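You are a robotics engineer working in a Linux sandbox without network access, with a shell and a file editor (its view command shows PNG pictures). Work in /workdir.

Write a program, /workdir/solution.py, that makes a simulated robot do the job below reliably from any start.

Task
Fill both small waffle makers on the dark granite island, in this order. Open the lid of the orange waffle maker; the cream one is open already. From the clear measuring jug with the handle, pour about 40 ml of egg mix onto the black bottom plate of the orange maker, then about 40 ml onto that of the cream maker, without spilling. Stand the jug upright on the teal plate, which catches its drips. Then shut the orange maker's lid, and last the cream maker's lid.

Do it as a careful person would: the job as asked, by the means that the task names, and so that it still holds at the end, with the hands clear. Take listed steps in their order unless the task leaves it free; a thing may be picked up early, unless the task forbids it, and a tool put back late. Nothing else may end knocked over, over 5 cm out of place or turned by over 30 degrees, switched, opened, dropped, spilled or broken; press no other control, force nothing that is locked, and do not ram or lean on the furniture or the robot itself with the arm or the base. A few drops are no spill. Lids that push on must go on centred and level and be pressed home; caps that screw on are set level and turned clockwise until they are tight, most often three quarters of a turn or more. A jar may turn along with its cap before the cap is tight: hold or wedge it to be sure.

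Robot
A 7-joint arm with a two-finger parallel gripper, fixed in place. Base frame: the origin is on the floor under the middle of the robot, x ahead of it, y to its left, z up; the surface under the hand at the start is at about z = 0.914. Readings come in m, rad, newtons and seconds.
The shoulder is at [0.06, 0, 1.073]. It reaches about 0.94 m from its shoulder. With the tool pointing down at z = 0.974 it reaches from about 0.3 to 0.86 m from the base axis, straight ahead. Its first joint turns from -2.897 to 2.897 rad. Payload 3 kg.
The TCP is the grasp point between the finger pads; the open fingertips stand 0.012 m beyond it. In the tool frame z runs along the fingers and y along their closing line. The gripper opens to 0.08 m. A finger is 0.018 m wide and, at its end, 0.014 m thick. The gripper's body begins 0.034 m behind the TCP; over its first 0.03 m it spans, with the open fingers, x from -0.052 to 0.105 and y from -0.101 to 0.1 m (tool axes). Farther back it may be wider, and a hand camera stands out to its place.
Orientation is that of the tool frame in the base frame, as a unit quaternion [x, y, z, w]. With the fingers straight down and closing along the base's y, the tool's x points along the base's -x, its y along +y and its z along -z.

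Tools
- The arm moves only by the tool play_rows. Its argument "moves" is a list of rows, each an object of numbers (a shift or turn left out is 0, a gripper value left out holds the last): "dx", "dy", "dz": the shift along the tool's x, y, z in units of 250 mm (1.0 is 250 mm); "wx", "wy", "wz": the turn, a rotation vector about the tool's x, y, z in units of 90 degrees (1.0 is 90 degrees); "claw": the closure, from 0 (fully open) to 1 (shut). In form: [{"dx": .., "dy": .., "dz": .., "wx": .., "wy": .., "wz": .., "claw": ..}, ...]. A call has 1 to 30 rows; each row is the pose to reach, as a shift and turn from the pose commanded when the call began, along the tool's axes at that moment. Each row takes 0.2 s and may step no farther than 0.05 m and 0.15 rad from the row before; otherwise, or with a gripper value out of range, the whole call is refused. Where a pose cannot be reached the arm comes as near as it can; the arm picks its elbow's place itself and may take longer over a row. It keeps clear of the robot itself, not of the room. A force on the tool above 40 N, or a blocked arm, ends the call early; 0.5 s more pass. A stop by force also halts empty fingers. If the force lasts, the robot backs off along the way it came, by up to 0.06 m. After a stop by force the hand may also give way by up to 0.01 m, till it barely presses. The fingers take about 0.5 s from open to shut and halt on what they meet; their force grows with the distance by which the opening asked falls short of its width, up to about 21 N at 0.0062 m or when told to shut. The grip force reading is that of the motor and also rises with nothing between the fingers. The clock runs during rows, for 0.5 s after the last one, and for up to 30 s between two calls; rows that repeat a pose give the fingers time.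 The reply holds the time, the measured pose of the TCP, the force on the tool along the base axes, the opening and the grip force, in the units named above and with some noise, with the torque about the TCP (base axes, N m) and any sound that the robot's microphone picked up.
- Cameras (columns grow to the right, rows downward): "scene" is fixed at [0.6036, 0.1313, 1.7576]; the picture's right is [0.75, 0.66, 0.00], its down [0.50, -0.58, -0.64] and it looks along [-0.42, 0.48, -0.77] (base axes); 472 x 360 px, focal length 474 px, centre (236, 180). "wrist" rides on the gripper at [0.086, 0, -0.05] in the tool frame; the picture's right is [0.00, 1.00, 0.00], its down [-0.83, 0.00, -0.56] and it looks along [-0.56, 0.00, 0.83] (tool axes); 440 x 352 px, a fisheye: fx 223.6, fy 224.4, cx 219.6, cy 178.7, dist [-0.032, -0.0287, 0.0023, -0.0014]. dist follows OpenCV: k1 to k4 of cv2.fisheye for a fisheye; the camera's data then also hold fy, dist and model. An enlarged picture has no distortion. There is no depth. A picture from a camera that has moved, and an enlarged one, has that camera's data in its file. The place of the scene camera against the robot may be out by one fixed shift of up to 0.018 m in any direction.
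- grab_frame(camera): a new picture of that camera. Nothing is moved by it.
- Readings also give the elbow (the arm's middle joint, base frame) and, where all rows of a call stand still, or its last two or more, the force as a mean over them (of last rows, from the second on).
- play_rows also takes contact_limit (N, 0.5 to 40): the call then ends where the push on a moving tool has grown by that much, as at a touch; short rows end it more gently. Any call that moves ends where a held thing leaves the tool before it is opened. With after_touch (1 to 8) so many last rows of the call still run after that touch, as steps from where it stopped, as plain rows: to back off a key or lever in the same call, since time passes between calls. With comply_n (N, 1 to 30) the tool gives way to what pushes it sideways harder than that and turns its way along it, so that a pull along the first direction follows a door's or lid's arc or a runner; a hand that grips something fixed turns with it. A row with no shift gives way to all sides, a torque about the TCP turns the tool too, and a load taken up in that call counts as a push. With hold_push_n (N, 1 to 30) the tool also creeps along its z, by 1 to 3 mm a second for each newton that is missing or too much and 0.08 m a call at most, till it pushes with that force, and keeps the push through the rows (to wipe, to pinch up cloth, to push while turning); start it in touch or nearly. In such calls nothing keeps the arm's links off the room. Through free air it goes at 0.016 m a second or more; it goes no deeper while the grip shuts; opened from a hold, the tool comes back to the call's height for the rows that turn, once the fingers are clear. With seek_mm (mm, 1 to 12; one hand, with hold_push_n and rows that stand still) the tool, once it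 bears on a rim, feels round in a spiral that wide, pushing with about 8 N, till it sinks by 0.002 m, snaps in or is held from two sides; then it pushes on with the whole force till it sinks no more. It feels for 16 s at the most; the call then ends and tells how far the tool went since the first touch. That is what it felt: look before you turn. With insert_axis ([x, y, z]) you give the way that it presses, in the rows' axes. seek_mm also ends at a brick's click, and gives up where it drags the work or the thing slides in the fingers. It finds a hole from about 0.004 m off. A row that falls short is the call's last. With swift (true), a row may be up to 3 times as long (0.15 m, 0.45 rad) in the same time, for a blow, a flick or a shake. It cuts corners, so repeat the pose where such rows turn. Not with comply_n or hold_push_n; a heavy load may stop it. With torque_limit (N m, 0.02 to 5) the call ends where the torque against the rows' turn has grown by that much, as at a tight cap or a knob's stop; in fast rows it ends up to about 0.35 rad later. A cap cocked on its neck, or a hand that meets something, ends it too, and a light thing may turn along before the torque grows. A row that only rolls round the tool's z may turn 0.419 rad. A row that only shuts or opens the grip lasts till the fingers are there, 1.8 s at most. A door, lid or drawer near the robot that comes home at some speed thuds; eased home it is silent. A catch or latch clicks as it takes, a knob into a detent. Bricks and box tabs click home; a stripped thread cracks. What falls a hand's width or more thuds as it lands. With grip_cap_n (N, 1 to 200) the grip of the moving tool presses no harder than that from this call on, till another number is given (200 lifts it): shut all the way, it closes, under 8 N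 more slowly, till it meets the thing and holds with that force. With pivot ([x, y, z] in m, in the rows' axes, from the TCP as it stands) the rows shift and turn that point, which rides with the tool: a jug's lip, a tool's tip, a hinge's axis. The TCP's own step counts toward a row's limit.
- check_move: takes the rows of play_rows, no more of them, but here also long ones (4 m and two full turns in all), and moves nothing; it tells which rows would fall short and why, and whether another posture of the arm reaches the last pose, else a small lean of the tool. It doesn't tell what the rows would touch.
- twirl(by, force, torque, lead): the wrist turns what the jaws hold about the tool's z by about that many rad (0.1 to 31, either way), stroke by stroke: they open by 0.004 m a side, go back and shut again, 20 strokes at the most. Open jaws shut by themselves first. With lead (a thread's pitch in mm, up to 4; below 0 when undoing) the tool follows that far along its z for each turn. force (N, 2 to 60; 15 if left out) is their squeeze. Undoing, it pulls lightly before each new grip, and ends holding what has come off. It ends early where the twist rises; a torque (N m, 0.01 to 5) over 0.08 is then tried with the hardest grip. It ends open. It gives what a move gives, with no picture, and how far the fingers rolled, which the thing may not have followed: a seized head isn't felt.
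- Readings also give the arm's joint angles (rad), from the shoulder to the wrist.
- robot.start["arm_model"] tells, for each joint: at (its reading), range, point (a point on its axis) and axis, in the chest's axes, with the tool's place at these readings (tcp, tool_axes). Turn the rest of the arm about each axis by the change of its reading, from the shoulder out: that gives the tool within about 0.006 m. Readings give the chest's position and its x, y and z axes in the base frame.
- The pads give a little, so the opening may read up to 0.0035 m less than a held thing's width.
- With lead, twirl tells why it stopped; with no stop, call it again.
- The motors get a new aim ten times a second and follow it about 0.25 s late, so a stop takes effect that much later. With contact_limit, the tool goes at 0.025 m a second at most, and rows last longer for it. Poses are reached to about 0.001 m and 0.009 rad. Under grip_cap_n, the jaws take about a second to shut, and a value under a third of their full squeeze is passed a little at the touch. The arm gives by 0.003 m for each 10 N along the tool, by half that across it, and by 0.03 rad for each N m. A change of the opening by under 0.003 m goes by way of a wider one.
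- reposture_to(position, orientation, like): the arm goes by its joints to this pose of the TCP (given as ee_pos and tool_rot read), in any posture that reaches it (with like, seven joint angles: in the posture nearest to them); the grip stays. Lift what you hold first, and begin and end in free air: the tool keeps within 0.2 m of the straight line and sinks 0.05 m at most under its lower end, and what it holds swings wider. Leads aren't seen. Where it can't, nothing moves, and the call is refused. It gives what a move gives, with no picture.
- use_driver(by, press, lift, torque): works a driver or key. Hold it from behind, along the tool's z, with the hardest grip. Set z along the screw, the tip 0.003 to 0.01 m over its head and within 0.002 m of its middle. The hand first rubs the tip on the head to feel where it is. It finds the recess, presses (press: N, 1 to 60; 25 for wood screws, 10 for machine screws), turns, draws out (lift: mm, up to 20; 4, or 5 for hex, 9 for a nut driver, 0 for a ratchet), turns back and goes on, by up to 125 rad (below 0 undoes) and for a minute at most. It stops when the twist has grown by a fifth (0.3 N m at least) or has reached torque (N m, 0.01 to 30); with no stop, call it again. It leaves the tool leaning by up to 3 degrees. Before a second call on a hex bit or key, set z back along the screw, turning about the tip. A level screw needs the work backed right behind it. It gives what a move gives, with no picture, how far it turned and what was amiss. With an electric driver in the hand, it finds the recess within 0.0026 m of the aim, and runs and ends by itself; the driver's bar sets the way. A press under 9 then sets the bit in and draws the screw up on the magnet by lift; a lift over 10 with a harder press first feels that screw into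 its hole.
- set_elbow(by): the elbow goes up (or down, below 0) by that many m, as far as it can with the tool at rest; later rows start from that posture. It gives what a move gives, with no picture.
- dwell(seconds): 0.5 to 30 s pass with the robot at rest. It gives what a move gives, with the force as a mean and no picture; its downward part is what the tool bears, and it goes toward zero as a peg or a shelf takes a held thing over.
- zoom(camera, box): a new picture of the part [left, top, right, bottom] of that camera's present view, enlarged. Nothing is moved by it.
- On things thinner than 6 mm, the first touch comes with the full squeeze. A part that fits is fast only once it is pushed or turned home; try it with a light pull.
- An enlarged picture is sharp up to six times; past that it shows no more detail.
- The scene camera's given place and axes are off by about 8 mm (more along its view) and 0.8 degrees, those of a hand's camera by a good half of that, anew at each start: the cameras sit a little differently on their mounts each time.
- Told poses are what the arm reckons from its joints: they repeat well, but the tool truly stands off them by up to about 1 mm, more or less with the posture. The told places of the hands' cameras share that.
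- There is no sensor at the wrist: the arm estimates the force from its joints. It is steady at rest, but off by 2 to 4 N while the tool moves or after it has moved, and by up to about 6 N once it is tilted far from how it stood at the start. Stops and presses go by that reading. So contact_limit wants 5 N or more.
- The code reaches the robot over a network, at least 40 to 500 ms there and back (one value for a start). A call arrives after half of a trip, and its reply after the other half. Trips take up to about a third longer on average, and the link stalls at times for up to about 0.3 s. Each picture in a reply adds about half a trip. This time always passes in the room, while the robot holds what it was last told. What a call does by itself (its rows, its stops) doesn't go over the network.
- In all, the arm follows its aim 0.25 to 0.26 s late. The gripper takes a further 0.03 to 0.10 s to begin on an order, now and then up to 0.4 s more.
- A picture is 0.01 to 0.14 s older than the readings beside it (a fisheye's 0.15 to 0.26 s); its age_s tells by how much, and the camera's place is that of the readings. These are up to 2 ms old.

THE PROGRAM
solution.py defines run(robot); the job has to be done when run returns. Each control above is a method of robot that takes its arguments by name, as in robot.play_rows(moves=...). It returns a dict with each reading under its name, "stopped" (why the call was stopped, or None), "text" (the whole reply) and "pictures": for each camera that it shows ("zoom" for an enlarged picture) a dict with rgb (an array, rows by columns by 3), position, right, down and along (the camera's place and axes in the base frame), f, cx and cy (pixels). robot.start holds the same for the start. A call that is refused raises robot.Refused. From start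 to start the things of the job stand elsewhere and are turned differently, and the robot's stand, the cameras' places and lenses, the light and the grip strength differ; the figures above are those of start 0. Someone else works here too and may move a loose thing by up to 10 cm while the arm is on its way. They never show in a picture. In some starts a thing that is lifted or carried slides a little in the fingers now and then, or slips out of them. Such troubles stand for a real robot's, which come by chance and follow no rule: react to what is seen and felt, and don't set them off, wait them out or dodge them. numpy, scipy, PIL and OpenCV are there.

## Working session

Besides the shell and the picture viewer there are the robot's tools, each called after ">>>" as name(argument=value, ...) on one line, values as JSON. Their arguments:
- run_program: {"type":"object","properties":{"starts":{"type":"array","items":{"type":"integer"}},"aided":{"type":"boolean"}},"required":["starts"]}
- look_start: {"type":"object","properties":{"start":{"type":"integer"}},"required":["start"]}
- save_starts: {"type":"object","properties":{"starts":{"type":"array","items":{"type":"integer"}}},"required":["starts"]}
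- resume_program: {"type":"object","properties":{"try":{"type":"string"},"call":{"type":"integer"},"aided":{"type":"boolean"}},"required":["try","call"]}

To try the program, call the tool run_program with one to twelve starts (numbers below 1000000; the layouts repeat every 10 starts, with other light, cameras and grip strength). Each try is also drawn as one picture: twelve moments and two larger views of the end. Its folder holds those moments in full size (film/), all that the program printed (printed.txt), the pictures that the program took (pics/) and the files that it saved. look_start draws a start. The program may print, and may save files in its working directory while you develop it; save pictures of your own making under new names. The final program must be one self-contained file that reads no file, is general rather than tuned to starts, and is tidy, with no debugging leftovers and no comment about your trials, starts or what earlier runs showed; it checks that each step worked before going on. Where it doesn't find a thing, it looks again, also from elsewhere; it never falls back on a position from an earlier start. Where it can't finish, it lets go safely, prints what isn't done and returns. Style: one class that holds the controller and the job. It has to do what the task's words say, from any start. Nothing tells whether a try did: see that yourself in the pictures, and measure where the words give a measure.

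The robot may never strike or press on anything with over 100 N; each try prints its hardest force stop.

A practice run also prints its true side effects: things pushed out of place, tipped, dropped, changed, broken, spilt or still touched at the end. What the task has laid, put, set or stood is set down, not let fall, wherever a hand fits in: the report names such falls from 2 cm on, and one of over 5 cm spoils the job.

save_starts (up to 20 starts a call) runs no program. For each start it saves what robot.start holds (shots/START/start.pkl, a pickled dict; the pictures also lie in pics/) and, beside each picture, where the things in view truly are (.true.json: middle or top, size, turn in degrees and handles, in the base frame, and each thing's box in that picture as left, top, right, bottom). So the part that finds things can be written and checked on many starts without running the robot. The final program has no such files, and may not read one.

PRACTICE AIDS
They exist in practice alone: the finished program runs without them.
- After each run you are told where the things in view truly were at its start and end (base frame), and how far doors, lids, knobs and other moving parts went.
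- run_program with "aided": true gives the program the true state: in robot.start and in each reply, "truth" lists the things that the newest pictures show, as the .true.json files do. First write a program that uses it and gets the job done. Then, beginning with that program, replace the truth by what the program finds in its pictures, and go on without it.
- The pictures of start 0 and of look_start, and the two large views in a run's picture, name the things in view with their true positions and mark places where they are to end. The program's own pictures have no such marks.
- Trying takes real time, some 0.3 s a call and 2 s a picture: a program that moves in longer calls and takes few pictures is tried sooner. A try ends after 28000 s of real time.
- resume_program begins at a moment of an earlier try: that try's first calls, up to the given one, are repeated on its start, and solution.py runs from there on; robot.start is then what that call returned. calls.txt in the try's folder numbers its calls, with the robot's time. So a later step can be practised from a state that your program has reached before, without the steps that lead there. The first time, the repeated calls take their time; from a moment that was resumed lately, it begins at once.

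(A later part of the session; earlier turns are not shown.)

```bash
cd /workdir && cat dev/p3_job.py
```

```text
SHOULDER = np.array([0.06, 0.0, 0.0])
TWIST_RANGE = (-5.2, 0.5)
CAMERA_SLANT = rad(34)
TRIES = 4
PORTION, ENOUGH, COVERING = 40.0, 35.0, 15.5
CARRY_TILT, READ_TILT, DRY_TILT, WET_TILT, LAST_TILT = np.radians([50, 60, 66.5, 72, 88])
POURING_TIME = 4.1


def arm_bearing(point):
    return bearing(point - SHOULDER)


def round_base(angle, radius, z):
    return at_height(SHOULDER + radius * heading(angle), z)


def hand(side, lean):
    """Tool axes with the camera toward the bearing 'side' and the fingers leaning that way from plumb."""
    x = heading(side) * math.cos(lean) + UP * math.sin(lean)
    z = heading(side) * math.sin(lean) - UP * math.cos(lean)
    return np.column_stack([x, np.cross(z, x), z])


def side_of(axes):
    return bearing(axes[:, 1]) + math.pi / 2


def twist_for(side, position):
    """The turn of the hand against the arm that comes nearest to this camera side within the wrist's range."""
    centre = np.mean(TWIST_RANGE)
    return np.clip(centre + wrap(side - arm_bearing(position) - centre), *TWIST_RANGE)


def tilt_for(volume, onset):
    """How much further the jug has to tip to give so many ml, if it begins to pour at the tilt 'onset'."""
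    return rad(volume / np.interp(onset, np.radians([69, 73]), [12.7, 10.5]))


class Trouble(Exception):
    """A step did not go as planned."""


class Touch(Trouble):
    """The hand met something on its way."""


class WaffleJob:
    """The robot's controller and the job."""

    def __init__(self, robot):
        self.robot = robot
        self.claw = 0.0
        self.mount = np.zeros(6)
        self.hub = None
        self.places = {}
        self.makers = {}
        self.hold = None
        self.rest = None
        self.onset = DRY_TILT
        self.dry_hue = None
        self.volume = 0.0
        self.note(robot.start)
        self.first_frame = robot.start['pictures']['wrist']
        camera = Picture(self.first_frame)
        self.camera_place = self.axes.T @ (camera.eye - self.position)
        self.camera_axes = self.axes.T @ camera.axes

    # Moving

    def note(self, reply):
        self.position = np.array(reply['ee_pos'], float)
        self.axes = Rotation.from_quat(reply['tool_rot']).as_matrix()
        self.wrist_angle = reply['joint angles'][6]
        self.gap = reply['finger_gap']
        self.time = reply['time']
        return reply

    def play(self, poses, **options):
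        """Lead the tool through these poses, one a row."""
        for first in range(0, len(poses), 22):
            rows = []
            for position, axes in poses[first:first + 22]:
                shift = self.axes.T @ (position - self.position) / 0.25
                spin = Rotation.from_matrix(self.axes.T @ axes).as_rotvec() / (math.pi / 2)
                rows.append(dict(zip(('dx', 'dy', 'dz', 'wx', 'wy', 'wz', 'claw'), map(float, [*shift, *spin, self.claw]))))
            try:
                reply = self.note(self.robot.play_rows(moves=rows, **options))
            except self.robot.Refused as refusal:
                raise Trouble(f'a move was refused: {refusal}') from None
            if reply['stopped']:
                raise (Touch if 'contact_limit' in options else Trouble)(f'a move was stopped: {reply["stopped"]}')
            if np.linalg.norm(self.position - position) > 0.009 or Rotation.from_matrix(self.axes.T @ axes).magnitude() > 0.07:
                raise Trouble('the arm fell short of a pose')

    def move(self, position, axes=None, stride=0.04, spin=0.12, **options):
        """A straight move, in rows of at most 'stride' m and 'spin' rad."""
        shift = position - self.position
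        rotation = np.zeros(3) if axes is None else Rotation.from_matrix(axes @ self.axes.T).as_rotvec()
        count = math.ceil(max(np.linalg.norm(shift) / stride, np.linalg.norm(rotation) / spin, 1))
        self.play([(self.position + part * shift, turn(part * rotation) @ self.axes)
                   for part in np.arange(1, count + 1) / count], **options)

    def travel(self, position, axes, stride=0.04, spin=0.12):
        """A move round the base, the hand turning the way its wrist allows; then the elbow is raised again."""
        twist = -math.pi - self.wrist_angle
        twist += wrap(side_of(self.axes) - arm_bearing(self.position) - twist)
        start = np.array([arm_bearing(self.position), apart(self.position, SHOULDER), self.position[2], twist])
        goal = np.array([arm_bearing(position), apart(position, SHOULDER), position[2], twist_for(side_of(axes), position)])
        upright, upright_goal = (turn(-side_of(a) * UP) @ a for a in (self.axes, axes))
        lean = Rotation.from_matrix(upright_goal @ upright.T).as_rotvec()
        way = goal - start
        length = np.linalg.norm(way[:3] * [max(start[1], goal[1]), 1, 1])
        count = math.ceil(max(length / stride, math.hypot(way[0] + way[3], np.linalg.norm(lean)) / spin, 1))
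        poses = []
        for part in np.arange(1, count + 1) / count:
            now = start + part * way
            poses.append((round_base(*now[:3]), turn((now[0] + now[3]) * UP) @ turn(part * lean) @ upright))
        self.play(poses)
        self.raise_elbow()

    def travel_toward(self, position, axes):
        """Travel to a pose for looking, or as near to it as the arm reaches."""
        try:
            self.travel(position, axes)
        except Trouble:
            if self.position[2] < 1.15:
                raise

    def raise_elbow(self):
        try:
            self.note(self.robot.set_elbow(by=0.2))
        except self.robot.Refused:
            pass

    def grip(self, claw, **options):
        self.claw = claw
        self.play([(self.position, self.axes)], **options)
        self.wait(0.5)

    def wait(self, seconds):
        self.note(self.robot.dwell(seconds=seconds))

    def rise_to(self, z, stride=0.04):
        if self.position[2] < z - 0.005:
            self.move(at_height(self.position, z), stride=stride)

    def swing_to_hub(self, z, **pace):
        """To the free place in front of the makers, without turning the wrist."""
        self.travel(at_height(self.hub, z), turn((arm_bearing(self.hub) - arm_bearing(self.position)) * UP) @ self.axes, **pace)

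    def let_go(self, claw):
        """Open the fingers and draw them back."""
        self.grip(claw)
        self.hold = None
        self.move(self.position - 0.05 * self.axes[:, 2], stride=0.02)

    # Looking

    def photo(self, camera='wrist'):
        self.wait(0.5)
        return Picture(self.robot.grab_frame(camera=camera)['pictures'][camera], self.mount if camera == 'wrist' else None)

    def zoom(self, points):
        """An enlarged wrist picture that holds these points."""
        right, down, along = (self.axes @ self.camera_axes).T
        camera = Picture({**self.first_frame, 'position': self.position + self.axes @ self.camera_place,
                          'right': right, 'down': down, 'along': along}, self.mount)
        pixels = camera.pixels(points)
        centre, half = (pixels.min(axis=0) + pixels.max(axis=0)) / 2, max(np.ptp(pixels, axis=0).max() / 2, 20)
        centre = np.clip(centre, 10, camera.size - 10)
        box = [*np.maximum(centre - half, 0), *np.minimum(centre + half, camera.size)]
        return Picture(self.robot.zoom(camera='wrist', box=[int(round(v)) for v in box])['pictures']['zoom'], self.mount)

    def look_at(self, point, side=None, back=None, height=1.36):
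        """A picture of a point from above, the camera standing 'back' from it toward the bearing 'side'."""
        side = bearing(self.hub - point) if side is None else side
        back = max(0.15, apart(point, self.hub) - 0.1) if back is None else back
        eye = at_height(point + back * heading(side), height)
        axes = hand(side, CAMERA_SLANT - math.atan2(back, height - point[2]))
        self.rise_to(1.19)
        self.travel_toward(eye - axes @ self.camera_place, axes)
        return self.photo()

    def locate(self, name, finder, attempt=0):
        """Look for a thing where it was last seen, then from other sides, then all along the counter."""
        last = self.places.get(name, at_height(self.hub, COUNTER))
        views = [(last, aside) for aside in np.roll([0, 0.7, -0.7], -attempt)]
        views += [(round_base(angle, 0.55, COUNTER), 0) for angle in arm_bearing(self.hub) + np.array([0, 0.6, -0.6, 1.2, -1.2])
                  if abs(angle) < rad(115)]
        for point, aside in views:
            found = finder(self.look_at(point, bearing(self.hub - point) + aside), point)
            if found and apart(found.middle, point) > 0.12:
                found = finder(self.look_at(found.middle), found.middle)
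            if found:
                self.places[name] = found.middle
                return found
        raise Trouble(f'the {name} was not found')

    def locate_maker(self, colour, attempt=0):
        def finder(picture, near):
            return find_open_maker(picture, colour, near, 0.35) or find_shut_maker(picture, colour, near, 0.35)

        self.makers[colour] = self.locate(f'{colour} maker', finder, attempt)
        return self.makers[colour]

    def locate_plate(self):
        return self.locate('teal plate', lambda picture, near: find_plate(picture, near, 0.35))

    def locate_jug(self, attempt=0):
        def finder(picture, near):
            near = at_height(near, self.places.get('jug', COUNTER * UP)[2])
            jugs = (fit_jug(self.zoom(circle(spot + LIP[2] * UP, 0.11)), spot) for spot in [*yolk_spots(picture, near, 0.35), near])
            return next(filter(None, jugs), None)

        return self.locate('jug', finder, attempt)

    def survey(self):
        """Find the working area, and learn how the wrist camera sits."""
        if arm_bearing(self.position) > rad(90):
            # The robot's own mast is in the way of a straight rise on this side.
            self.move(round_base(rad(80), min(apart(self.position, SHOULDER), 0.39), self.position[2]))
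        self.rise_to(1.33)
        for angle in np.radians([45, 0, 80, -45, -90, -135]):
            pictures = [self.photo('scene'), self.photo()]
            spots = [spot for picture in pictures
                     for spot in picture.spots(picture.colours['orange'], 0.99 * UP, 1.0, (0, 0.05), (0.075, 0.09), 0.45)
                     if 0.3 < apart(spot, SHOULDER) < 0.9]
            if spots:
                break
            self.travel(round_base(angle, 0.42, 1.33), hand(angle + math.pi, 0))
        else:
            raise Trouble('the orange maker was not found')
        orange = spots[0]
        outward = arm_bearing(orange)
        self.hub = round_base(outward + 0.1, 0.42, 1.33)
        self.swing_to_hub(1.33)
        middle = at_height(self.hub + (apart(orange, SHOULDER) - 0.42) * heading(outward + 0.4), COUNTER)
        for lift in (0, 0.03):
            frames = [self.look_at(middle, outward + twist, back, height + lift).data
                      for twist, back, height in ((-math.pi, 0.16, 1.31), (-math.pi / 2, 0.12, 1.27), (0, 0.03, 1.29))]
            self.mount, agreeing = calibrate_mount(frames, middle, self.position, self.axes)
            if agreeing > 40:
                break
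        self.places = {'orange maker': orange, 'cream maker': middle, 'teal plate': middle}
        for picture in [self.photo('scene'), *(Picture(frame, self.mount) for frame in frames)]:
            cream, plate = find_open_maker(picture, 'cream', middle, 0.4), find_plate(picture, middle, 0.6)
            self.places.update({name: thing.middle for name, thing in (('cream maker', cream), ('teal plate', plate)) if thing})
            for spot in yolk_spots(picture, middle, 0.6)[:1]:
                if apart(spot, SHOULDER) < 0.8:
                    self.places.setdefault('jug', spot)

    # Lids

    def set_lid(self, colour, goal):
        """Open or shut a lid until a look from above shows it so."""
        for attempt in range(TRIES + 1):
            maker = self.locate_maker(colour, attempt // 2)
            if maker.lid == goal:
                return
            if attempt < TRIES:
                try:
                    self.swing_lid(colour, maker, goal)
                except Trouble as trouble:
                    print(f'Trying the {colour} lid again: {trouble}')
                    self.let_go(0.0)
        raise Trouble(f'the {colour} lid does not follow')

    def swing_lid(self, colour, maker, goal):
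        """Pinch the lid's handle across its legs, lightly so that it can turn in the fingers, and lead it round."""
        def pose(angle):
            axes = hand(maker.front, rad(-30) + 0.18 * angle)
            return on_lid(maker._replace(lid=angle), LID_LEGS) - axes @ [-0.002, 0, 0.009], axes

        position, axes = pose(maker.lid)
        self.grip(0.0)
        self.travel(position - 0.05 * axes[:, 2] + (0.08 if maker.lid == SHUT else 0) * UP, axes)
        seen, score = fit_lid(self.photo(), colour, maker)
        if score < 0.25 or apart(seen.middle, maker.middle) > 0.009:
            raise Trouble('the maker is no longer where it was')
        self.move(position - 0.03 * axes[:, 2], axes)
        self.move(position, axes, stride=0.01, contact_limit=15)
        self.grip(1.0, grip_cap_n=5)
        if abs(self.gap - LID_LEGS_WIDTH) > 0.006:
            raise Trouble('the fingers missed the handle')
        angles = np.linspace(maker.lid, np.clip(goal, rad(3), rad(97)), 22)
        self.play([pose(angle) for angle in angles[1:]])
        self.let_go(0.0)

    # Taking the jug

    def holds_jug(self):
        return self.hold is not None and abs(self.gap - HANDLE_WIDTH) < 0.005

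    def take_jug(self):
        """Pick the jug up and bring it into the hold for pouring."""
        inward = 0.0
        for attempt in range(2 * TRIES):
            jug = self.locate_jug(attempt)
            self.rest = self.rest or self.find_rest(jug)
            try:
                self.lift_jug(jug, inward)
                if self.hold.is_sound():
                    self.let_jug_swing()
                if self.hold.can_pour():
                    return
                raise Trouble('it sits badly in the fingers')
            except Trouble as trouble:
                print(f'Trying the jug again: {trouble}')
                inward = min(inward + 0.008, 0.016) if isinstance(trouble, Touch) else 0.0
                self.empty_hand()
            self.rise_to(1.19)
            self.swing_to_hub(1.25)
        raise Trouble('the jug could not be lifted')

    def find_rest(self, jug):
        """A bare place beside the jug where it can stand for a new grip, and the bearing of its spout there."""
        open_side = bearing(self.hub - jug.middle)
        return bare_place(self.photo(), at_height(jug.middle + 0.13 * heading(open_side), COUNTER)), open_side

    def lift_jug(self, jug, inward):
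        """Pinch the top corner of the handle from above, with the camera over the jug, and lift.

        Where there is little room behind the handle, the pinch goes 'inward' along its top.
< truncated lines 327-345 >
...p_cap_n=200)
        self.adopt_hold(Hold(rad(14), pinch[0], pinch[2]))
        if not self.holds_jug():
            raise Trouble('the fingers missed the handle')
        self.move(round_base(arm_bearing(place), min(apart(place, SHOULDER), 0.66), place[2] + 0.15), stride=0.008)
        self.hold = self.see_hold(self.hold, rad(22))

    def let_jug_swing(self):
        """Lean the hand back while the jug hangs in an eased grip, until the camera looks over its spout."""
        side, lean, squeeze = arm_bearing(self.hub) - 1.3, rad(50), 16
        self.swing_to_hub(1.19, stride=0.025, spin=0.08)
        self.travel(self.position, hand(side, 0), spin=0.1)
        self.grip(1.0, grip_cap_n=squeeze)
        self.move(self.position, hand(side, lean), spin=0.06)
        self.hold = self.hold._replace(swing=self.hold.swing + lean)
        for _ in range(2 * TRIES):
            self.hold = self.see_hold(self.hold._replace(swing=rad(58)), rad(45))
            if self.hold.swing > rad(75) or squeeze < 7:
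                break
            if self.hold.swing - lean > rad(10):
                lean += 0.7 * (rad(83) - self.hold.swing)
                self.move(self.position, hand(side, lean), spin=0.06)
            else:
                squeeze *= 0.75
                self.grip(1.0, grip_cap_n=squeeze)
        self.grip(1.0, grip_cap_n=200)
        self.hold = self.see_hold(self.hold, rad(12))

    def see_hold(self, expected, leeway):
        """How the jug sits in the fingers now."""
        for nudge in (0.01, -0.01, 0):
            if expected.swing - leeway < rad(50):
                picture = self.photo()
            else:
                self.wait(0.5)
                rims = [expected._replace(swing=expected.swing + change).in_tool(RIM * [1.15, 1.15, 1])
                        for change in (-leeway, leeway)]
                picture = self.zoom(self.position + np.concatenate(rims) @ self.axes.T)
            if not self.holds_jug():
                raise Trouble('the jug left the fingers')
            hold = fit_hold(picture, self.position, self.axes, expected, leeway)
            if hold:
                return hold
            self.move(self.position + abs(nudge) * UP + nudge * self.axes[:, 1], stride=0.01)
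            leeway = max(leeway, rad(30))
        raise Trouble('the jug cannot be seen in the hand')

    def jug_has_slid(self):
        """Look at the held jug; if it has slid in the fingers, go on from how it sits now."""
        hold = self.see_hold(self.hold, rad(12))
        sights = [h.in_tool(RIM) - self.camera_place for h in (hold, self.hold)]
        sights = [sight / np.linalg.norm(sight, axis=1, keepdims=True) for sight in sights]
        if np.linalg.norm(sights[0] - sights[1], axis=1).mean() < 0.012:
            return False
        print('The jug has slid in the fingers.')
        self.adopt_hold(hold)
        return True

    def adopt_hold(self, hold):
        """With a new hold the jug's tilt is known less well, so pouring goes on from a little further back."""
        self.hold = hold
        self.onset = max(self.onset - rad(1), DRY_TILT)

    def jug_pose(self, point, place, side, tilt):
        """The tool's pose that brings this point of the held jug to 'place', spout toward 'side'."""
        axes = hand(side, self.hold.swing - tilt)
        return place - axes @ self.hold.in_tool(point), axes

    def jug_tilt(self):
        return self.hold.swing - math.atan2(self.axes[2, 0], -self.axes[2, 2])

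    def ease_jug(self):
        """Tilt the held jug back so that nothing can run out, and raise it clear of the things on the counter."""
        lean = self.hold.swing - min(self.jug_tilt(), CARRY_TILT)
        self.move(at_height(self.position, max(self.position[2], 1.19)), hand(side_of(self.axes), lean), stride=0.015, spin=0.04)

    # Pouring

    def spout_pose(self, maker, tilt, back, above=0.0):
        """The lip 'back' from the plate's middle, as low as the jug's foot allows over the things beside it."""
        side = pour_side(maker)
        foot_drop = LIP[2] * math.cos(tilt) - (TOE[0] - LIP[0]) * math.sin(tilt)
        return self.jug_pose(LIP, maker.middle - back * heading(side) + (max(0.037, foot_drop + 0.008) + above) * UP, side, tilt)

    def reading_pose(self, maker):
        """The pose in which the camera sees the whole plate just past the jug's lip."""
        axes = hand(pour_side(maker), self.hold.swing - READ_TILT)
        sight = turn([0, rad(10), 0]) @ (self.hold.in_tool(LIP) - self.camera_place)
        return maker.middle - axes @ (self.camera_place + 0.335 * sight / np.linalg.norm(sight)), axes

    def insist_on_hold(self):
        if not self.hold.can_pour():
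            raise Trouble('the jug sits badly in the fingers')

    def check_hold(self):
        self.jug_has_slid()
        self.insist_on_hold()

    def approach(self, colour):
        """Bring the jug before an open maker. Returns the maker as it stands now."""
        for back, above in ((0.07, 0.06), (0.16, 0.1), (0.07, 0.06), (0.2, 0.14), (0.07, 0.06)):
            maker = self.makers[colour]
            self.insist_on_hold()
            position, axes = self.spout_pose(maker, CARRY_TILT, back, above)
            self.move(at_height(self.position, max(self.position[2], position[2])),
                      hand(side_of(self.axes), self.hold.swing - CARRY_TILT), stride=0.02, spin=0.06)
            self.travel(position, axes, stride=0.025, spin=0.08)
            seen = find_open_maker(self.photo(), colour, maker.middle, 0.2)
            if seen:
                self.makers[colour], self.places[f'{colour} maker'] = seen, seen.middle
                if apart(seen.middle, maker.middle) < 0.02:
                    self.check_hold()
                    self.move(*self.reading_pose(seen), stride=0.015, spin=0.04)
                    self.wait(0.5)
                    return seen
        raise Trouble(f'the open {colour} maker was not found')

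    def see_iron(self, maker):
        """A close picture of the maker's plate, and the maker as it stands in that picture."""
        picture = self.zoom(circle(maker.middle, 0.07))
        middle = fit_iron(picture, maker.middle)
        if middle is None or apart(middle, maker.middle) > 0.01:
            raise Trouble('the maker is no longer where it was')
        return picture, maker._replace(middle=middle)

    def tip_to(self, maker, tilt):
        """Tip the jug over the plate; coming from afar, make sure first that the plate is under the lip."""
        if tilt > LAST_TILT:
            raise Trouble('no egg mix comes out')
        if self.jug_tilt() < tilt - rad(5):
            self.move(*self.spout_pose(maker, tilt - rad(3), 0.012), stride=0.01, spin=0.02)
            self.see_iron(maker)
        self.move(*self.spout_pose(maker, tilt, 0.012), stride=0.01, spin=0.015)

    def cover_plate(self, maker):
        """Tip the jug little by little until the egg mix has spread over the dry plate."""
        def hues():
            return yellowness(*self.see_iron(maker))

        if self.dry_hue is None:
            from_afar = np.percentile(hues(), 35)
            self.move(*self.spout_pose(maker, self.onset - rad(2), 0.012), stride=0.01, spin=0.02)
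            self.dry_hue = min(np.percentile(hues(), 35), from_afar + 0.02)
        step, limit = 0, max(self.onset + rad(3), WET_TILT)
        while self.onset < limit:
            self.tip_to(maker, self.onset + step)
            reached = self.jug_tilt()
            if not self.jug_has_slid():
                self.onset = reached
            wet = np.mean(hues() > self.dry_hue + 0.035)
            if wet > 0.4:
                break
            self.insist_on_hold()
            step = rad(0.5 if wet > 0.03 else 1.0)
        self.volume = COVERING
        self.onset -= tilt_for(COVERING, self.onset - rad(1.5))
        if wet <= 0.4:
            self.measure(maker)
            self.onset -= tilt_for(self.volume - COVERING, self.onset)

    def measure(self, maker):
        """Stop the flow, draw the jug aside and read the level on the plate once it has settled."""
        if self.jug_tilt() > READ_TILT + rad(1):
            self.move(*self.spout_pose(maker, READ_TILT, 0.012), stride=0.01, spin=0.04)
            self.wait(1.5)
        position, axes = self.reading_pose(maker)
        for aside in (0, 0, 0.02, -0.02):
            self.move(position + aside * axes[:, 1], axes, stride=0.015, spin=0.04)
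            self.wait(2.0)
            volume = read_volume(*self.see_iron(maker))
            if volume is not None:
                self.volume = max(volume, 10)
                return
        print('The level on the plate cannot be read; going by the tilt of the jug.')
        self.volume = max(self.volume, 20) + 10

    def top_up(self, maker):
        """Tip the jug as far as the portion asks, and further while the plate shows less."""
        aim = PORTION
        while self.volume < ENOUGH:
            self.insist_on_hold()
            self.tip_to(maker, self.onset + tilt_for(aim, self.onset))
            before, reached, until, slid = self.volume, self.jug_tilt(), self.time + POURING_TIME, False
            while self.time < until and not slid:
                slid = self.jug_has_slid()
            self.measure(maker)
            if not slid:
                self.onset = reached - tilt_for(self.volume, self.onset)
            if self.volume < ENOUGH:
                aim = PORTION if self.volume > before + 2 else PORTION + 4
                self.check_hold()
        self.onset += tilt_for(self.volume, self.onset)

    def fill(self, colour):
        """Pour one portion onto the plate of an open maker.

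        'onset' is the tilt at which the jug, as far as is known, begins to pour onto this plate.
        """
        self.dry_hue, self.volume = None, 0.0
        for _ in range(TRIES):
            try:
                if not self.holds_jug():
                    self.take_jug()
                maker = self.approach(colour)
                if self.volume:
                    self.measure(maker)
                else:
                    self.cover_plate(maker)
                self.top_up(maker)
                print(f'The {colour} maker holds about {self.volume:.0f} ml.')
                return
            except Trouble as trouble:
                print(f'Going on afresh with the {colour} maker: {trouble}')
                if self.holds_jug() and self.hold.can_pour():
                    self.ease_jug()
                else:
                    self.empty_hand()
        raise Trouble(f'the {colour} maker could not be filled')

    # Setting the jug down

    def hover_pose(self, place, side, height):
        """The pose that holds the jug's toe at this height over where it is to stand."""
        tilt = min(self.hold.swing, np.clip(self.hold.swing - rad(43), rad(20), rad(35)))
        return self.jug_pose(TOE, place - TOE[0] * heading(side) + height * UP, side, tilt)

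    def carry_over(self, place, side, height):
        position, axes = self.hover_pose(place, side, height)
        self.rise_to(position[2], stride=0.02)
        self.travel(position, axes, stride=0.025, spin=0.08)

    def stand_jug(self, place, side):
        """Set the jug on its toe, roll it upright as the handle turns in the fingers, and let go."""
        self.move(*self.hover_pose(place, side, 0.025), stride=0.015, spin=0.05)
        self.jug_has_slid()
        self.move(*self.hover_pose(place, side, 0), stride=0.003)
        toe, tilt = place - TOE[0] * heading(side), self.jug_tilt()
        lean = self.hold.swing - tilt
        self.play([(self.jug_pose(TOE, toe, side, tilt * left)[0], hand(side, min(lean, rad(22) + left * (lean - rad(22)))))
                   for left in np.linspace(1, 0, 21)[1:]])
        self.places['jug'] = place
        self.let_go(0.2)

    def empty_hand(self):
        """Stand the jug at its resting place if it is held, and draw the open fingers back."""
        if self.holds_jug():
            self.ease_jug()
            self.carry_over(*self.rest, 0.09)
            self.stand_jug(*self.rest)
        else:
            self.let_go(min(self.claw, 0.3))

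    def carry_to_plate(self):
        """Bring the held jug over the teal plate. Returns the plate's middle."""
        for back in (0.2, 0, 0, 0.28, 0, 0.2, 0):
            place = self.places['teal plate']
            side = arm_bearing(place)
            self.carry_over(place - back * heading(side), side, 0.11 if back else 0.08)
            if not back:
                self.move(*self.hover_pose(place, side, 0.035), stride=0.015)
            plate = find_plate(self.photo(), place, 0.3)
            if plate:
                self.places['teal plate'] = plate.middle
                if not back and apart(plate.middle, place) < 0.015:
                    return plate.middle
        raise Trouble('the teal plate was not found')

    def park_jug(self):
        """Stand the jug on the teal plate, until a look from above shows it upright there."""
        for _ in range(TRIES):
            try:
                if not self.holds_jug():
                    self.take_jug()
                self.ease_jug()
                place = self.carry_to_plate()
                self.stand_jug(place, arm_bearing(place))
            except Trouble as trouble:
                print(f'Trying to stand the jug again: {trouble}')
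                if self.holds_jug():
                    continue
                self.let_go(0.3)
            if apart(self.locate_jug().middle, self.locate_plate().middle) < 0.03:
                return
        raise Trouble('the jug could not be stood on the plate')

    # The job

    def run(self):
        steps = [('look round', self.survey),
                 ('open the orange lid', lambda: self.set_lid('orange', OPEN)),
                 ('see that the cream lid is open', lambda: self.set_lid('cream', OPEN)),
                 ('fill the orange maker', lambda: self.fill('orange')),
                 ('fill the cream maker', lambda: self.fill('cream')),
                 ('stand the jug on the teal plate', self.park_jug),
                 ('shut the orange lid', lambda: self.set_lid('orange', SHUT)),
                 ('shut the cream lid', lambda: self.set_lid('cream', SHUT))]
        for done, (_, step) in enumerate(steps):
            try:
                step()
            except (Trouble, self.robot.Refused) as trouble:
                print(f'Stopped: {trouble}. Not done: {"; ".join(name for name, _ in steps[done:])}.')
                try:
                    self.empty_hand()
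                    self.rise_to(1.22)
                except (Trouble, self.robot.Refused) as hindrance:
                    print(f'The hand could not be drawn clear: {hindrance}')
                return
        print('Both makers are filled and shut, and the jug stands on the teal plate.')


def run(robot):
    WaffleJob(robot).run()
```

```bash
cd /workdir && sed -n 262,292p dev/p3_job.py; cat dev/p1_makers.py
```

```text
                return
            if attempt < TRIES:
                try:
                    self.swing_lid(colour, maker, goal)
                except Trouble as trouble:
                    print(f'Trying the {colour} lid again: {trouble}')
                    self.let_go(0.0)
        raise Trouble(f'the {colour} lid does not follow')

    def swing_lid(self, colour, maker, goal):
        """Pinch the lid's handle across its legs, lightly so that it can turn in the fingers, and lead it round."""
        def pose(angle):
            axes = hand(maker.front, rad(-30) + 0.18 * angle)
            return on_lid(maker._replace(lid=angle), LID_LEGS) - axes @ [-0.002, 0, 0.009], axes

        position, axes = pose(maker.lid)
        self.grip(0.0)
        self.travel(position - 0.05 * axes[:, 2] + (0.08 if maker.lid == SHUT else 0) * UP, axes)
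        seen, score = fit_lid(self.photo(), colour, maker)
        if score < 0.25 or apart(seen.middle, maker.middle) > 0.009:
            raise Trouble('the maker is no longer where it was')
        self.move(position - 0.03 * axes[:, 2], axes)
        self.move(position, axes, stride=0.01, contact_limit=15)
        self.grip(1.0, grip_cap_n=5)
        if abs(self.gap - LID_LEGS_WIDTH) > 0.006:
            raise Trouble('the fingers missed the handle')
        angles = np.linspace(maker.lid, np.clip(goal, rad(3), rad(97)), 22)
        self.play([pose(angle) for angle in angles[1:]])
        self.let_go(0.0)

    # Taking the jug


# A waffle maker: the middle of its black plate's edge, the bearing of its handle, the opening of its lid.
Maker = namedtuple('Maker', 'middle front lid')
SHUT, OPEN = 0.0, rad(102)
HINGE = np.array([-0.0745, 0, 0.002])
LID_RINGS = [(0.0588, 0.004), (0.0597, 0.022), (0.050, 0.032)]
LID_LEGS, LID_LEGS_WIDTH = np.array([0.069, 0, 0.016]), 0.05
BASE_APOTHEM, IRON_EDGE, IRON_TOP, IRON_FLOOR = 0.0575, 0.0535, 0.964, 0.956
WELL_RADIUS, WELL_TAPER, WELL_VOLUME, ML_PER_METRE = 0.0498, 0.07, 58.5, 7760


def circle(middle, radius, angles=np.radians(np.arange(0, 360, 4))):
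    return middle + np.stack([radius * np.cos(angles), radius * np.sin(angles), 0 * angles], axis=-1)


def octagon(middle, apothem, front, per_side=9):
    angles = (np.arange(8 * per_side) / per_side - 0.5) * math.pi / 4
    return circle(middle, apothem / np.cos((angles + math.pi / 8) % (math.pi / 4) - math.pi / 8), angles + front)


def on_lid(maker, points):
    """Where points of the lid stand. They are given for the shut lid, from the maker's middle, with x to its front."""
    swung = HINGE + (np.asarray(points) - HINGE) @ turn([0, -maker.lid, 0]).T
    return maker.middle + swung @ turn(maker.front * UP).T


def lid_mask(picture, colour):
    """The lid's colour, without the fringe that blur spreads onto darker things beside it."""
    red = smooth(picture.rgb[..., 0], 0.6)
    return picture.colours[colour] * ramp(red / (ndimage.maximum_filter(red, 7) + 1), 0.4, 0.7)


def lid_outline(picture, mask, maker):
    """How well the lid's outline bounds the mask, from 0 to 1."""
    rays = on_lid(maker, np.concatenate([octagon(z * UP, apothem, 0, 1) for apothem, z in LID_RINGS])) - picture.eye
    sight = rays.mean(axis=0)
    corners = rays * (sight @ sight) / (rays @ sight)[:, None]
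    across = np.linalg.svd(sight[None])[2][1:]
    hull = corners[cv2.convexHull((corners @ across.T).astype(np.float32), returnPoints=False)[:, 0]]
    sides = np.roll(hull, -1, axis=0) - hull
    outward = np.cross(sides, sight)
    outward *= (np.sign(np.sum(outward * (hull - sight), axis=1)) / np.linalg.norm(outward, axis=1))[:, None]
    edge = picture.eye + hull + np.linspace(0.1, 0.9, 6)[:, None, None] * sides
    gaps = np.array([0.0005, 0.0012, 0.002, 0.003])[:, None, None, None] * outward
    step = picture.read(mask, edge - gaps) - picture.read(mask, edge + gaps)
    return np.average(np.nan_to_num(step).mean(axis=(0, 1)), weights=np.linalg.norm(sides, axis=1))


def fit_lid(picture, colour, maker):
    """The maker near the given one whose lid fits the picture best, and how well it fits."""
    def placed(v):
        return Maker(at_height(v, IRON_TOP), v[2], maker.lid)

    mask = lid_mask(picture, colour)
    best, score = climb(lambda v: lid_outline(picture, mask, placed(v)),
                        [*maker.middle[:2], maker.front], [0.002, 0.002, 0.04])
    return placed(best), score


def find_shut_maker(picture, colour, near, within):
    """A shut maker seen from above. The lines of print on its lid lie toward the hinge."""
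    label = [[x, y, 0.032] for x in np.arange(-0.036, -0.004, 0.001) for y in np.arange(-0.03, 0.031, 0.005)]
    for spot in picture.spots(picture.colours[colour], at_height(near, 0.99), within, (0, 0.055), (0.065, 0.08), 0.3)[:3]:
        maker, score = max((fit_lid(picture, colour, Maker(spot, rad(front), SHUT)) for front in (0, 15, 30)),
                           key=lambda fit: fit[1])
        if score > 0.45:
            plain = np.nanmedian(picture.read(picture.shade, on_lid(maker, circle(0.032 * UP, 0.045))))
            turned = [maker._replace(front=wrap(maker.front + k * math.pi / 4)) for k in range(8)]
            return max(turned, key=lambda m: np.nanmean(np.abs(picture.read(picture.shade, on_lid(m, label)) - plain)))
    return None


def fit_iron(picture, near):
    """The middle of a black waffle plate close to 'near', by its edge against the grey base, or None."""
    def contrast(v):
        centre = at_height(v, IRON_TOP)
        step = (picture.read(picture.shade, circle(centre, IRON_EDGE + gap))
                - picture.read(picture.shade, circle(centre, IRON_EDGE - gap)))
        return np.mean(np.clip(np.nan_to_num(step), -0.5, 0.5))

    middle = near[:2]
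    for gap in (0.002, 0.001):
        middle, score = climb(contrast, middle, [gap, gap])
    return at_height(middle, IRON_TOP) if score > 0.13 else None


def lid_face(picture, colour, maker):
    """How much of the coloured frame round the lid's black plate shows where it should be in view, from 0 to 1."""
    rings = np.array([octagon(LID_RINGS[0][1] * UP, apothem, 0, 3) for apothem in (0.04, 0.054, 0.0555, 0.057, 0.0585)])
    shades = picture.read(picture.colours[colour], on_lid(maker, rings))
    frame = shades[1:].max(axis=0) - np.nan_to_num(shades[0])
    return np.nansum(frame) / max(np.isfinite(frame).sum(), 8)


def find_open_maker(picture, colour, near, within):
    """An open maker seen from above: a black plate in a grey octagon, with a lid of this colour standing behind it."""
    image = np.minimum(picture.shade, math.log(150))
    grain = picture.grain(1.2)
    turns = np.radians(np.arange(0, 45, 0.25))
    for spot in picture.spots(image, at_height(near, IRON_TOP), within, (0.054, 0.058), (0.044, 0.052), 0.05)[:10]:
        middle = fit_iron(picture, spot)
        if middle is None:
            continue
        side = max(turns, key=lambda front: picture.follows(grain, octagon(middle, BASE_APOTHEM, front)))
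        maker = max((Maker(middle, wrap(side + k * math.pi / 4), OPEN) for k in range(8)),
                    key=lambda turned: lid_face(picture, colour, turned))
        if lid_face(picture, colour, maker) > 0.45:
            return maker
    return None


def pour_side(maker):
    """The bearing of the spout in pouring: toward the hinge, a little askew to pass the maker's neighbours."""
    return maker.front + math.pi - 0.4


def yellowness(picture, maker):
    """The hue, cell by cell, of that half of a waffle plate which the pouring jug leaves in view."""
    middle = at_height(maker.middle, IRON_FLOOR)
    image, seen, places = picture.plan(smooth(picture.rgb, 1.5), middle, 0.043, 0.001)
    offsets = places - middle
    cells = image[seen & (np.linalg.norm(offsets, axis=-1) < 0.043) & (offsets @ heading(pour_side(maker)) > 0)]
    return (cells[:, 1] - cells[:, 2]) / (cells[:, 1] + 10)


def fit_edge(picture, outline, start, reaches):
    """Fit an outline to an edge in the picture, to a fraction of a pixel.

    'outline' gives, for the lengths that are fitted, points and their directions toward the edge's dark side.
    Returns those lengths and the share of the points that agree.
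    """
    image, values = smooth(picture.grey, 0.6), np.array(start)
    for reach in reaches:
        points, darkward = outline(values)
        steps = np.arange(-reach - 0.001, reach + 0.001, 1e-4)
        profiles = picture.read(image, points[:, None] + steps[:, None] * darkward[:, None])
        fall = np.nan_to_num(-ndimage.gaussian_filter1d(profiles, 3, axis=1, order=1))
        rows, best = np.arange(len(points)), 10 + fall[:, 10:-10].argmax(axis=1)
        before, peak, after = (fall[rows, best + k] for k in (-1, 0, 1))
        clear = (peak > np.maximum(before, after)) & (peak > 0.2 * np.percentile(peak, 75))
        edge = points + (steps[best] + 1e-4 * clear * peak_shift(before, peak, after))[:, None] * darkward

        def misses(v):
            return clear * np.sum((edge - outline(v)[0]) * darkward, axis=1) / 1e-4

        for loss in ('soft_l1', 'cauchy'):
            values = least_squares(misses, values, loss=loss, x_scale=1e-3).x
    return values, np.mean(clear & (np.abs(misses(values)) < 2))


def read_volume(picture, maker):
    """The ml at rest on a waffle plate (below 0 on a dry one), or None where no clear level shows.

    The lower the liquid stands in the well, the smaller its disc looks within the maker's octagon, and the more
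    it seems shifted toward the camera. Both signs have to agree.
    """
    away = bearing(maker.middle - picture.eye)
    ahead = heading(away)[:2]
    sides = np.repeat(maker.front + np.radians([0, 45, -45, 90, -90, 135, -135]), 30)
    along = np.resize(np.linspace(-0.019, 0.019, 30), len(sides))[:, None]

    def arc(toward, sign):
        outward = circle(np.zeros(3), 1, toward + np.radians(np.arange(-105, 106)))
        return lambda v: (at_height(v, IRON_TOP) + v[2] * outward, sign * outward)

    def base(v):
        outward = circle(np.zeros(3), 1, sides + v[3] / BASE_APOTHEM)
        return at_height(v, IRON_TOP) + v[2] * outward + along * np.cross(UP, outward), outward

    ring, _ = fit_edge(picture, arc(away + math.pi, -1), [*maker.middle[:2], IRON_EDGE], (0.003, 0.0015, 0.0008))
    start = [*(ring[:2] - 0.0005 * ahead), ring[2] * BASE_APOTHEM / IRON_EDGE, 0]
    (*middle, apothem, _), base_share = fit_edge(picture, base, start, (0.0007, 0.0005))
    scale = apothem / BASE_APOTHEM
    (*centre, radius), disc_share = fit_edge(picture, arc(away, 1), [*(middle - 0.001 * ahead), 0.049 * scale], (0.003, 0.001))
    height, shift = (picture.eye[2] - IRON_TOP) / scale, np.subtract(middle, centre) @ ahead
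    by_shift = height * shift / (apart(middle, picture.eye) - shift)
    by_size = (WELL_RADIUS - radius / scale) / (radius / scale / height + WELL_TAPER)
    if min(base_share, disc_share) < 0.45 or abs(by_shift - by_size) > 0.0008:
        return None
    return WELL_VOLUME - ML_PER_METRE * (by_shift + by_size) / 2
```

```bash
cd /workdir && cat dev/p2_jug.py; cat dev/x_faults.py; cat dev/debug.py; cat tmp/lg.sh
```

```text
Plate = namedtuple('Plate', 'middle')
PLATE_RADIUS, PLATE_RIM, PLATE_FLOOR = 0.0995, 0.934, 0.920


def find_plate(picture, near, within):
    """The teal plate, which may be partly hidden."""
    image = picture.colours['teal']

    def bounded(v):
        centre = at_height(v, PLATE_RIM)
        return np.mean([np.nan_to_num(picture.read(image, circle(centre, PLATE_RADIUS - gap))
                                      - picture.read(image, circle(centre, PLATE_RADIUS + gap)))
                        for gap in (0.001, 0.0025, 0.005, 0.008)])

    for spot in picture.spots(image, at_height(near, PLATE_RIM), within, (0.07, 0.095), (0.105, 0.12), 0.1)[:3]:
        middle, score = climb(bounded, spot[:2], [0.005, 0.005])
        if score > 0.25:
            return Plate(at_height(middle, PLATE_FLOOR))
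    return None


# The standing jug: the middle of its foot and the bearing of its handle.
# Its points are given from that middle, with x toward the handle.
Jug = namedtuple('Jug', 'middle handle')
PINCH, LIP, TOE = np.array([0.091, 0, 0.118]), np.array([-0.069, 0, 0.1447]), np.array([-0.049, 0, 0])
RIM_RADIUS, HANDLE_WIDTH, EGG_DEPTH = 0.0587, 0.022, 0.02
FROM_SPOUT = np.radians(np.arange(-180, 180, 3))
SPOUT = np.exp(-(FROM_SPOUT / 0.33) ** 2)
RIM = circle((LIP[2] + 0.0013 * SPOUT[:, None]) * UP, RIM_RADIUS + 0.0103 * SPOUT, FROM_SPOUT + math.pi)
BOTTOM = circle(0.008 * UP, 0.048)
HANDLE_TOP = np.array([[x, side * 0.0108, 0.132] for side in (1, -1) for x in np.linspace(0.054, 0.088, 18)[::side]])


def yolk_spots(picture, near, within):
    """Where a jug may stand, on the level of 'near', by the yellow specks of the egg mix."""
    spots = picture.spots(picture.colours['yolk'], near + EGG_DEPTH * UP, within, (0, 0.022), (0.04, 0.06), 0.02)
    return [spot - EGG_DEPTH * UP for spot in spots[:3]]


def fit_jug(picture, near):
    """An upright jug within 3 cm of 'near', by its rim and its handle, or None."""
    def likeness(grain, middle, handle):
        rim, top = (picture.follows(grain, middle + curve @ turn(handle * UP).T) for curve in (RIM, HANDLE_TOP))
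        return 0.8 * rim + 0.2 * top

    coarse, fine = picture.grain(2.5), picture.grain(1.3)
    _, _, places = picture.plan(picture.grey, near, 0.03, 0.002)
    places = places.reshape(-1, 1, 3)
    places = places[np.argsort(-picture.follows(coarse, circle(places + LIP[2] * UP, RIM_RADIUS)))[:25]]
    starts = []
    for handle in np.radians(np.arange(0, 360, 3)):
        scores = likeness(coarse, places, handle)
        starts.append((scores.max(), [*places[scores.argmax(), 0, :2], handle]))
    best, score = max((climb(lambda v: likeness(fine, at_height(v, near[2]), v[2]), start, [0.001, 0.001, 0.02])
                       for _, start in sorted(starts, reverse=True)[:8]), key=lambda fit: fit[1])
    return Jug(at_height(best, near[2]), wrap(best[2])) if score > 0.3 else None


class Hold(namedtuple('Hold', 'swing out up')):
    """The jug in the fingers: its tilt when they point straight down, and the place of the pinch on it."""

    def in_tool(self, points):
        c, s = math.cos(self.swing), math.sin(self.swing)
        return (points - [self.out, 0, self.up]) @ np.array([[-c, 0, -s], [0, 1, 0], [s, 0, -c]])

    def is_sound(self):
        """Whether the pads lie well on the handle's corner."""
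        return self.out < 0.101 and self.up < 0.136 and self.out + self.up < 0.229

    def can_pour(self):
        return self.is_sound() and rad(63) < self.swing < rad(100)


def fit_hold(picture, position, axes, expected, leeway):
    """The hold within 'leeway' rad of the expected one, by the jug's rim, or None.

    Seen from straight above, the rim is close and half out of view. There the jug's bottom counts too,
    and the pinch is taken not to have moved inward.
    """
    def placed(curve, swing, pinch):
        return position + Hold(swing, 0, 0).in_tool(curve[::2] - pinch[..., None, :]) @ axes.T

    def likeness(grain, swing, pinch):
        score = picture.follows(grain, placed(RIM, swing, pinch))
        if above:
            score += 0.5 * picture.follows(fine, placed(BOTTOM, swing, pinch))
            score -= 20 * np.maximum(expected.out - 0.002 - pinch[..., 0], 0)
        return score

    above = expected.swing < rad(40)
    fine = picture.grain(1.6)
    first, second = (picture.grain(3.5), picture.grain(2.4)) if above else (picture.grain(2.5), fine)
    pinches = np.mgrid[0.072:0.112:0.00125, 0:1, 0.11:0.146:0.00125].reshape(3, -1).T
    starts = []
    for swing in expected.swing + np.arange(-leeway, leeway, rad(1.5)):
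        scores = likeness(first, swing, pinches)
        starts.append((scores.max(), [swing, *pinches[scores.argmax()]]))
    best, score = max((climb(lambda v: likeness(second, v[0], v[1:]), start, [0.015, 0.001, 0.0005, 0.001])
                       for _, start in sorted(starts, reverse=True)[:6]), key=lambda fit: fit[1])
    in_view = picture.shows(picture.pixels(placed(RIM, best[0], best[1:]))).mean()
    return Hold(best[0], best[1], best[3]) if score > 0.35 * max(in_view, 0.5) else None


def bare_place(picture, near):
    """The place closest to 'near' where nothing but dark granite shows, with room enough for the jug."""
    step = 0.004
    image, seen, places = picture.plan(smooth(picture.rgb, 2), near, 0.16, step)
    bare = seen & (image.max(axis=2) < 105) & (np.ptp(image, axis=2) < 30)
    room = step * ndimage.distance_transform_edt(ndimage.binary_closing(bare, iterations=2))
    score = np.minimum(room, 0.068) - 0.2 * np.linalg.norm(places - near, axis=-1)
    return places.reshape(-1, 3)[score.argmax()]

SIG = {50: [0.7722, 0.3621, 1.8406], 51: [0.5551, -0.553, 1.6007], 52: [-0.4157, 0.929, 2.0972], 53: [0.4772, -0.0849, 1.6061], 54: [-0.2052, 0.4594, 1.8044], 55: [-0.2251, 0.6206, 1.7729], 56: [-0.6987, 0.5718, 1.9539], 57: [0.6737, -0.4525, 1.668], 58: [-0.4204, 0.3748, 1.6], 59: [-0.6949, 0.3287, 1.8867]}

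def dump(job):
    job.ease_jug()
    place, side = job.rest
    job.travel(*job.jug_pose(LIP, at_height(place + 0.08 * heading(side), 1.12), side, rad(50)), stride=0.025, spin=0.08)
    job.move(*job.jug_pose(LIP, at_height(place + 0.08 * heading(side), 1.08), side, rad(112)), stride=0.02, spin=0.04)
    job.wait(15)
def once(name, change, skip=0, when=lambda *a: True):
    f = getattr(WaffleJob, name); left = [skip]
    def g(s, *a, **k):
        if when(*a):
            left[0] -= 1
            if left[0] == -1:
                log('FAULT', name); a = change(s, *a) or a
        return f(s, *a, **k)
    setattr(WaffleJob, name, g)
def moved(d, ang):
    def maker(s, colour, m, goal):
        m = m._replace(middle=m.middle + d * heading(m.front + (ang if colour == 'orange' else -ang)), front=m.front + 0.15); s.places[colour + ' maker'] = m.middle
        return colour, m, goal
    def jug(s, j, inward):
        j = j._replace(middle=j.middle + d * heading(bearing(s.hub - j.middle) + 0.3)); s.places['jug'] = j.middle
        return j, inward
    def before(s, colour):
        m = s.makers[colour]; s.makers[colour] = m._replace(middle=m.middle + d * heading(m.front + (ang if colour == 'orange' else -ang)))
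    def plate(s):
        p = s.places['teal plate']; s.places['teal plate'] = p + d * heading(arm_bearing(p) + math.pi + 1.5 * ang)
    once('swing_lid', maker); once('swing_lid', maker, when=lambda c, m, g: g == SHUT and c == 'orange'); once('swing_lid', maker, when=lambda c, m, g: g == SHUT and c == 'cream')
    once('lift_jug', jug)
    once('approach', before, when=lambda c: c == 'orange'); once('approach', before, when=lambda c: c == 'cream')
    once('carry_to_plate', plate)
def slip(height):
    mv = WaffleJob.move; left = [1]
    def g(s, position, axes=None, **k):
        if k.get('stride') == 0.008 and left[0]:
            left[0] = 0; log('FAULT slip')
            mv(s, s.position + height / 0.15 * (position - s.position), **k)
            s.grip(0.5); mv(s, s.position + 0.06 * UP); s.grip(1.0)
        return mv(s, position, axes, **k)
    WaffleJob.move = g
def askew():
    tf = twist_for; lj = WaffleJob.lift_jug
    def g(s, *a):
        globals()['twist_for'] = lambda side, p: tf(side + (0.27 if p[2] < 1.1 else 0), p)
        try: return lj(s, *a)
        finally: globals()['twist_for'] = tf
    WaffleJob.lift_jug = g
def experiment(robot):
    here = np.array(robot.start['pictures']['scene']['position'])
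    n = min(SIG, key=lambda k: np.linalg.norm(here - SIG[k]))
    if np.linalg.norm(here - SIG[n]) > 0.0005: n = None
    log('MODE', n); job = WaffleJob(robot)
    if n in (50, 57, 53, 55):
        if n == 57: askew()
        job.survey(); job.set_lid('orange', OPEN); job.set_lid('cream', OPEN); job.fill('orange')
        if n in (53, 55): job.fill('cream')
        return dump(job)
    if n == 51: moved(0.1, 0.0)
    if n == 52: moved(0.09, 1.3)
    if n == 54: moved(0.04, 0.8)
    if n == 56: moved(0.017, 1.5)
    if n == 58: slip(0.03)
    if n == 59: slip(0.015); askew()
    job.run()


# ---- development wrapper ----
import traceback, pickle, time as _time
np.set_printoptions(precision=4, suppress=True, linewidth=170)
_log = open('log.txt', 'w')
_print = print
def log(*a):
    _log.write(' '.join(str(x) for x in a) + '\n'); _log.flush()
def print(*a):
    _print(*a); log('PRINT', *a)
TRUTH = {}; NOW = dict(t=0, n=0)
class Spy:
    def __init__(s, robot):
        s.r = robot; s.start = robot.start; s.Refused = robot.Refused
        for t in robot.start.get('truth', []): TRUTH[t['name']] = t
    def __getattr__(s, name):
        def call(**k):
            NOW['n'] += 1
            r = getattr(s.r, name)(**k); NOW['t'] = r.get('time', NOW['t']); NOW['q'] = r.get('joint angles', NOW.get('q')); NOW['f'] = r.get('ft_force', NOW.get('f')); NOW['g'] = r.get('grip_force', NOW.get('g'))
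            for t in r.get('truth', []): TRUTH[t['name']] = t
            if r.get('stopped'): log('   STOP', name, r['stopped'])
            if 'short by' in r.get('text', ''): log('   SHORT', [l for l in r['text'].split('\n') if 'short by' in l], NOW['q'])
            return r
        return call
def fmt(x):
    if isinstance(x, Maker): return f'Maker({x.middle[0]:.4f},{x.middle[1]:.4f},{math.degrees(x.front):.1f},lid {math.degrees(x.lid):.0f})'
    if isinstance(x, Jug): return f'Jug({x.middle[0]:.4f},{x.middle[1]:.4f},{math.degrees(x.handle):.1f})'
    if isinstance(x, Plate): return f'Plate({x.middle[0]:.4f},{x.middle[1]:.4f})'
    if isinstance(x, Hold): return f'Hold({math.degrees(x.swing):.1f},{x.out:.4f},{x.up:.4f})'
    if isinstance(x, (float, np.floating)): return f'{x:.3f}'
    if isinstance(x, (tuple, list)): return '(' + ' '.join(fmt(v) for v in x) + ')'
    if isinstance(x, (Picture, WaffleJob)) or callable(x): return '.'
    return str(x)
def traced(f, name, extra=None, before=False):
    def g(*a, **k):
        if before: log(f'[{NOW["n"]} {NOW["t"]:.0f}s] > {name}', fmt(a))
        try: r = f(*a, **k)
        except Trouble as e:
            log(f'[{NOW["n"]}] {name} TROUBLE', e); raise
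        if not before: log(f'[{NOW["n"]} {NOW["t"]:.0f}s] {name}', fmt(r), extra(a, r) if extra else '')
        return r
    return g
def true_hold(job):
    j = TRUTH.get('measuring jug')
    if not j: return ''
    t = math.atan2(job.axes[2, 0], -job.axes[2, 2]) + rad(j['tilt'])
    er = np.array([-math.cos(t), 0, -math.sin(t)]); ez = np.array([math.sin(t), 0, -math.cos(t)])
    foot = job.axes.T @ (np.array(j['centre']) - job.position) - 0.0145 * er - 0.0725 * ez
    return 'true ' + fmt(Hold(t, -foot @ er, -foot @ ez))
def install():
    G = globals()
    for n in ('calibrate_mount', 'read_volume', 'fit_jug', 'find_plate'): G[n] = traced(G[n], n)
    fl = fit_lid
    def fl2(p, c, m):
        r = fl(p, c, m)
        if p.eye[2] < 1.27: log('   fit_lid', c, fmt(r), 'shift', fmt(1e3 * apart(r[0].middle, m.middle)))
        return r
    G['fit_lid'] = fl2
    for n in ('locate',): setattr(WaffleJob, n, traced(getattr(WaffleJob, n), n, lambda a, r: a[1]))
    for n in ('approach', 'find_rest'): setattr(WaffleJob, n, traced(getattr(WaffleJob, n), n))
    WaffleJob.see_hold = traced(WaffleJob.see_hold, 'hold', lambda a, r: true_hold(a[0]))
    gr = WaffleJob.grip
    def grip(s, c, **k):
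        gr(s, c, **k)
        if c == 1: log(f'   grip [{NOW["n"]}]', k, 'gap', round(s.gap, 4), 'force', NOW.get('g'))
    WaffleJob.grip = grip
    tt = WaffleJob.tip_to
    def tip(s, m, t):
        tt(s, m, t); log(f'   tip [{NOW["n"]} {NOW["t"]:.1f}s] {math.degrees(t):.2f} -> {math.degrees(s.jug_tilt()):.2f}')
    WaffleJob.tip_to = tip
    yl = yellowness
    def yel(*a):
        y = yl(*a); log('      y', np.percentile(y, [5, 35, 50, 70, 95]).round(3)); return y
    G['yellowness'] = yel
    for n in ('survey', 'set_lid', 'swing_lid', 'take_jug', 'lift_jug', 'let_jug_swing', 'fill', 'top_up', 'park_jug', 'stand_jug', 'empty_hand', 'cover_plate', 'measure', 'carry_to_plate'):
        f = getattr(WaffleJob, n)
        def h(s, *a, f=f, n=n):
            if n in ('take_jug', 'fill', 'park_jug', 'set_lid'):
                log('STATE', NOW['n'], repr(dict(mount=s.mount.round(5).tolist(), hub=s.hub.round(4).tolist(), places={k: v.round(4).tolist() for k, v in s.places.items()}, hold=s.hold and [round(float(v), 4) for v in s.hold], onset=round(float(s.onset), 4), rest=s.rest and [s.rest[0].round(4).tolist(), round(s.rest[1], 3)], makers={k: [m.middle.round(4).tolist(), round(float(m.front), 4), round(m.lid, 4)] for k, m in s.makers.items()})))
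            return f(s, *a)
        setattr(WaffleJob, n, traced(h, n, before=True))
_run = run
def run(robot):
    install(); t0 = _time.process_time()
    try: (globals().get('experiment') or _run)(Spy(robot))
    except Exception:
        log(traceback.format_exc(limit=-3)); _print('EXC', traceback.format_exc().split('\n')[-2])
    log('END', NOW['n'], 'calls', NOW['t'], 's; cpu', round(_time.process_time() - t0))
#!/bin/bash
# lg.sh run : compact log from the jug on
grep -v "STATE\|   y \|find_plate\|fit_lid\|calibrate\|locate \|> lift_jug\|> top_up" /workdir/runs/$1/log.txt | sed -n '/take_jug/,$p' | sed -e 's/Hold//g; s/ hold / /; s/ true / T/; s/0\.0\([0-9][0-9]\)\([0-9]\)/\1.\2/g; s/0\.1\([0-9][0-9]\)\([0-9]\)/1\1.\2/g; s/^   tip \[[0-9]* [0-9.]*s\] [0-9.]* -> /t/; s/read_volume/V/; s/PRINT The jug has slid in the fingers./SLID/' | cut -c1-150 | awk '/^t/{printf "%s ",$0; t=1; next} {if(t)print ""; t=0; print}'
```

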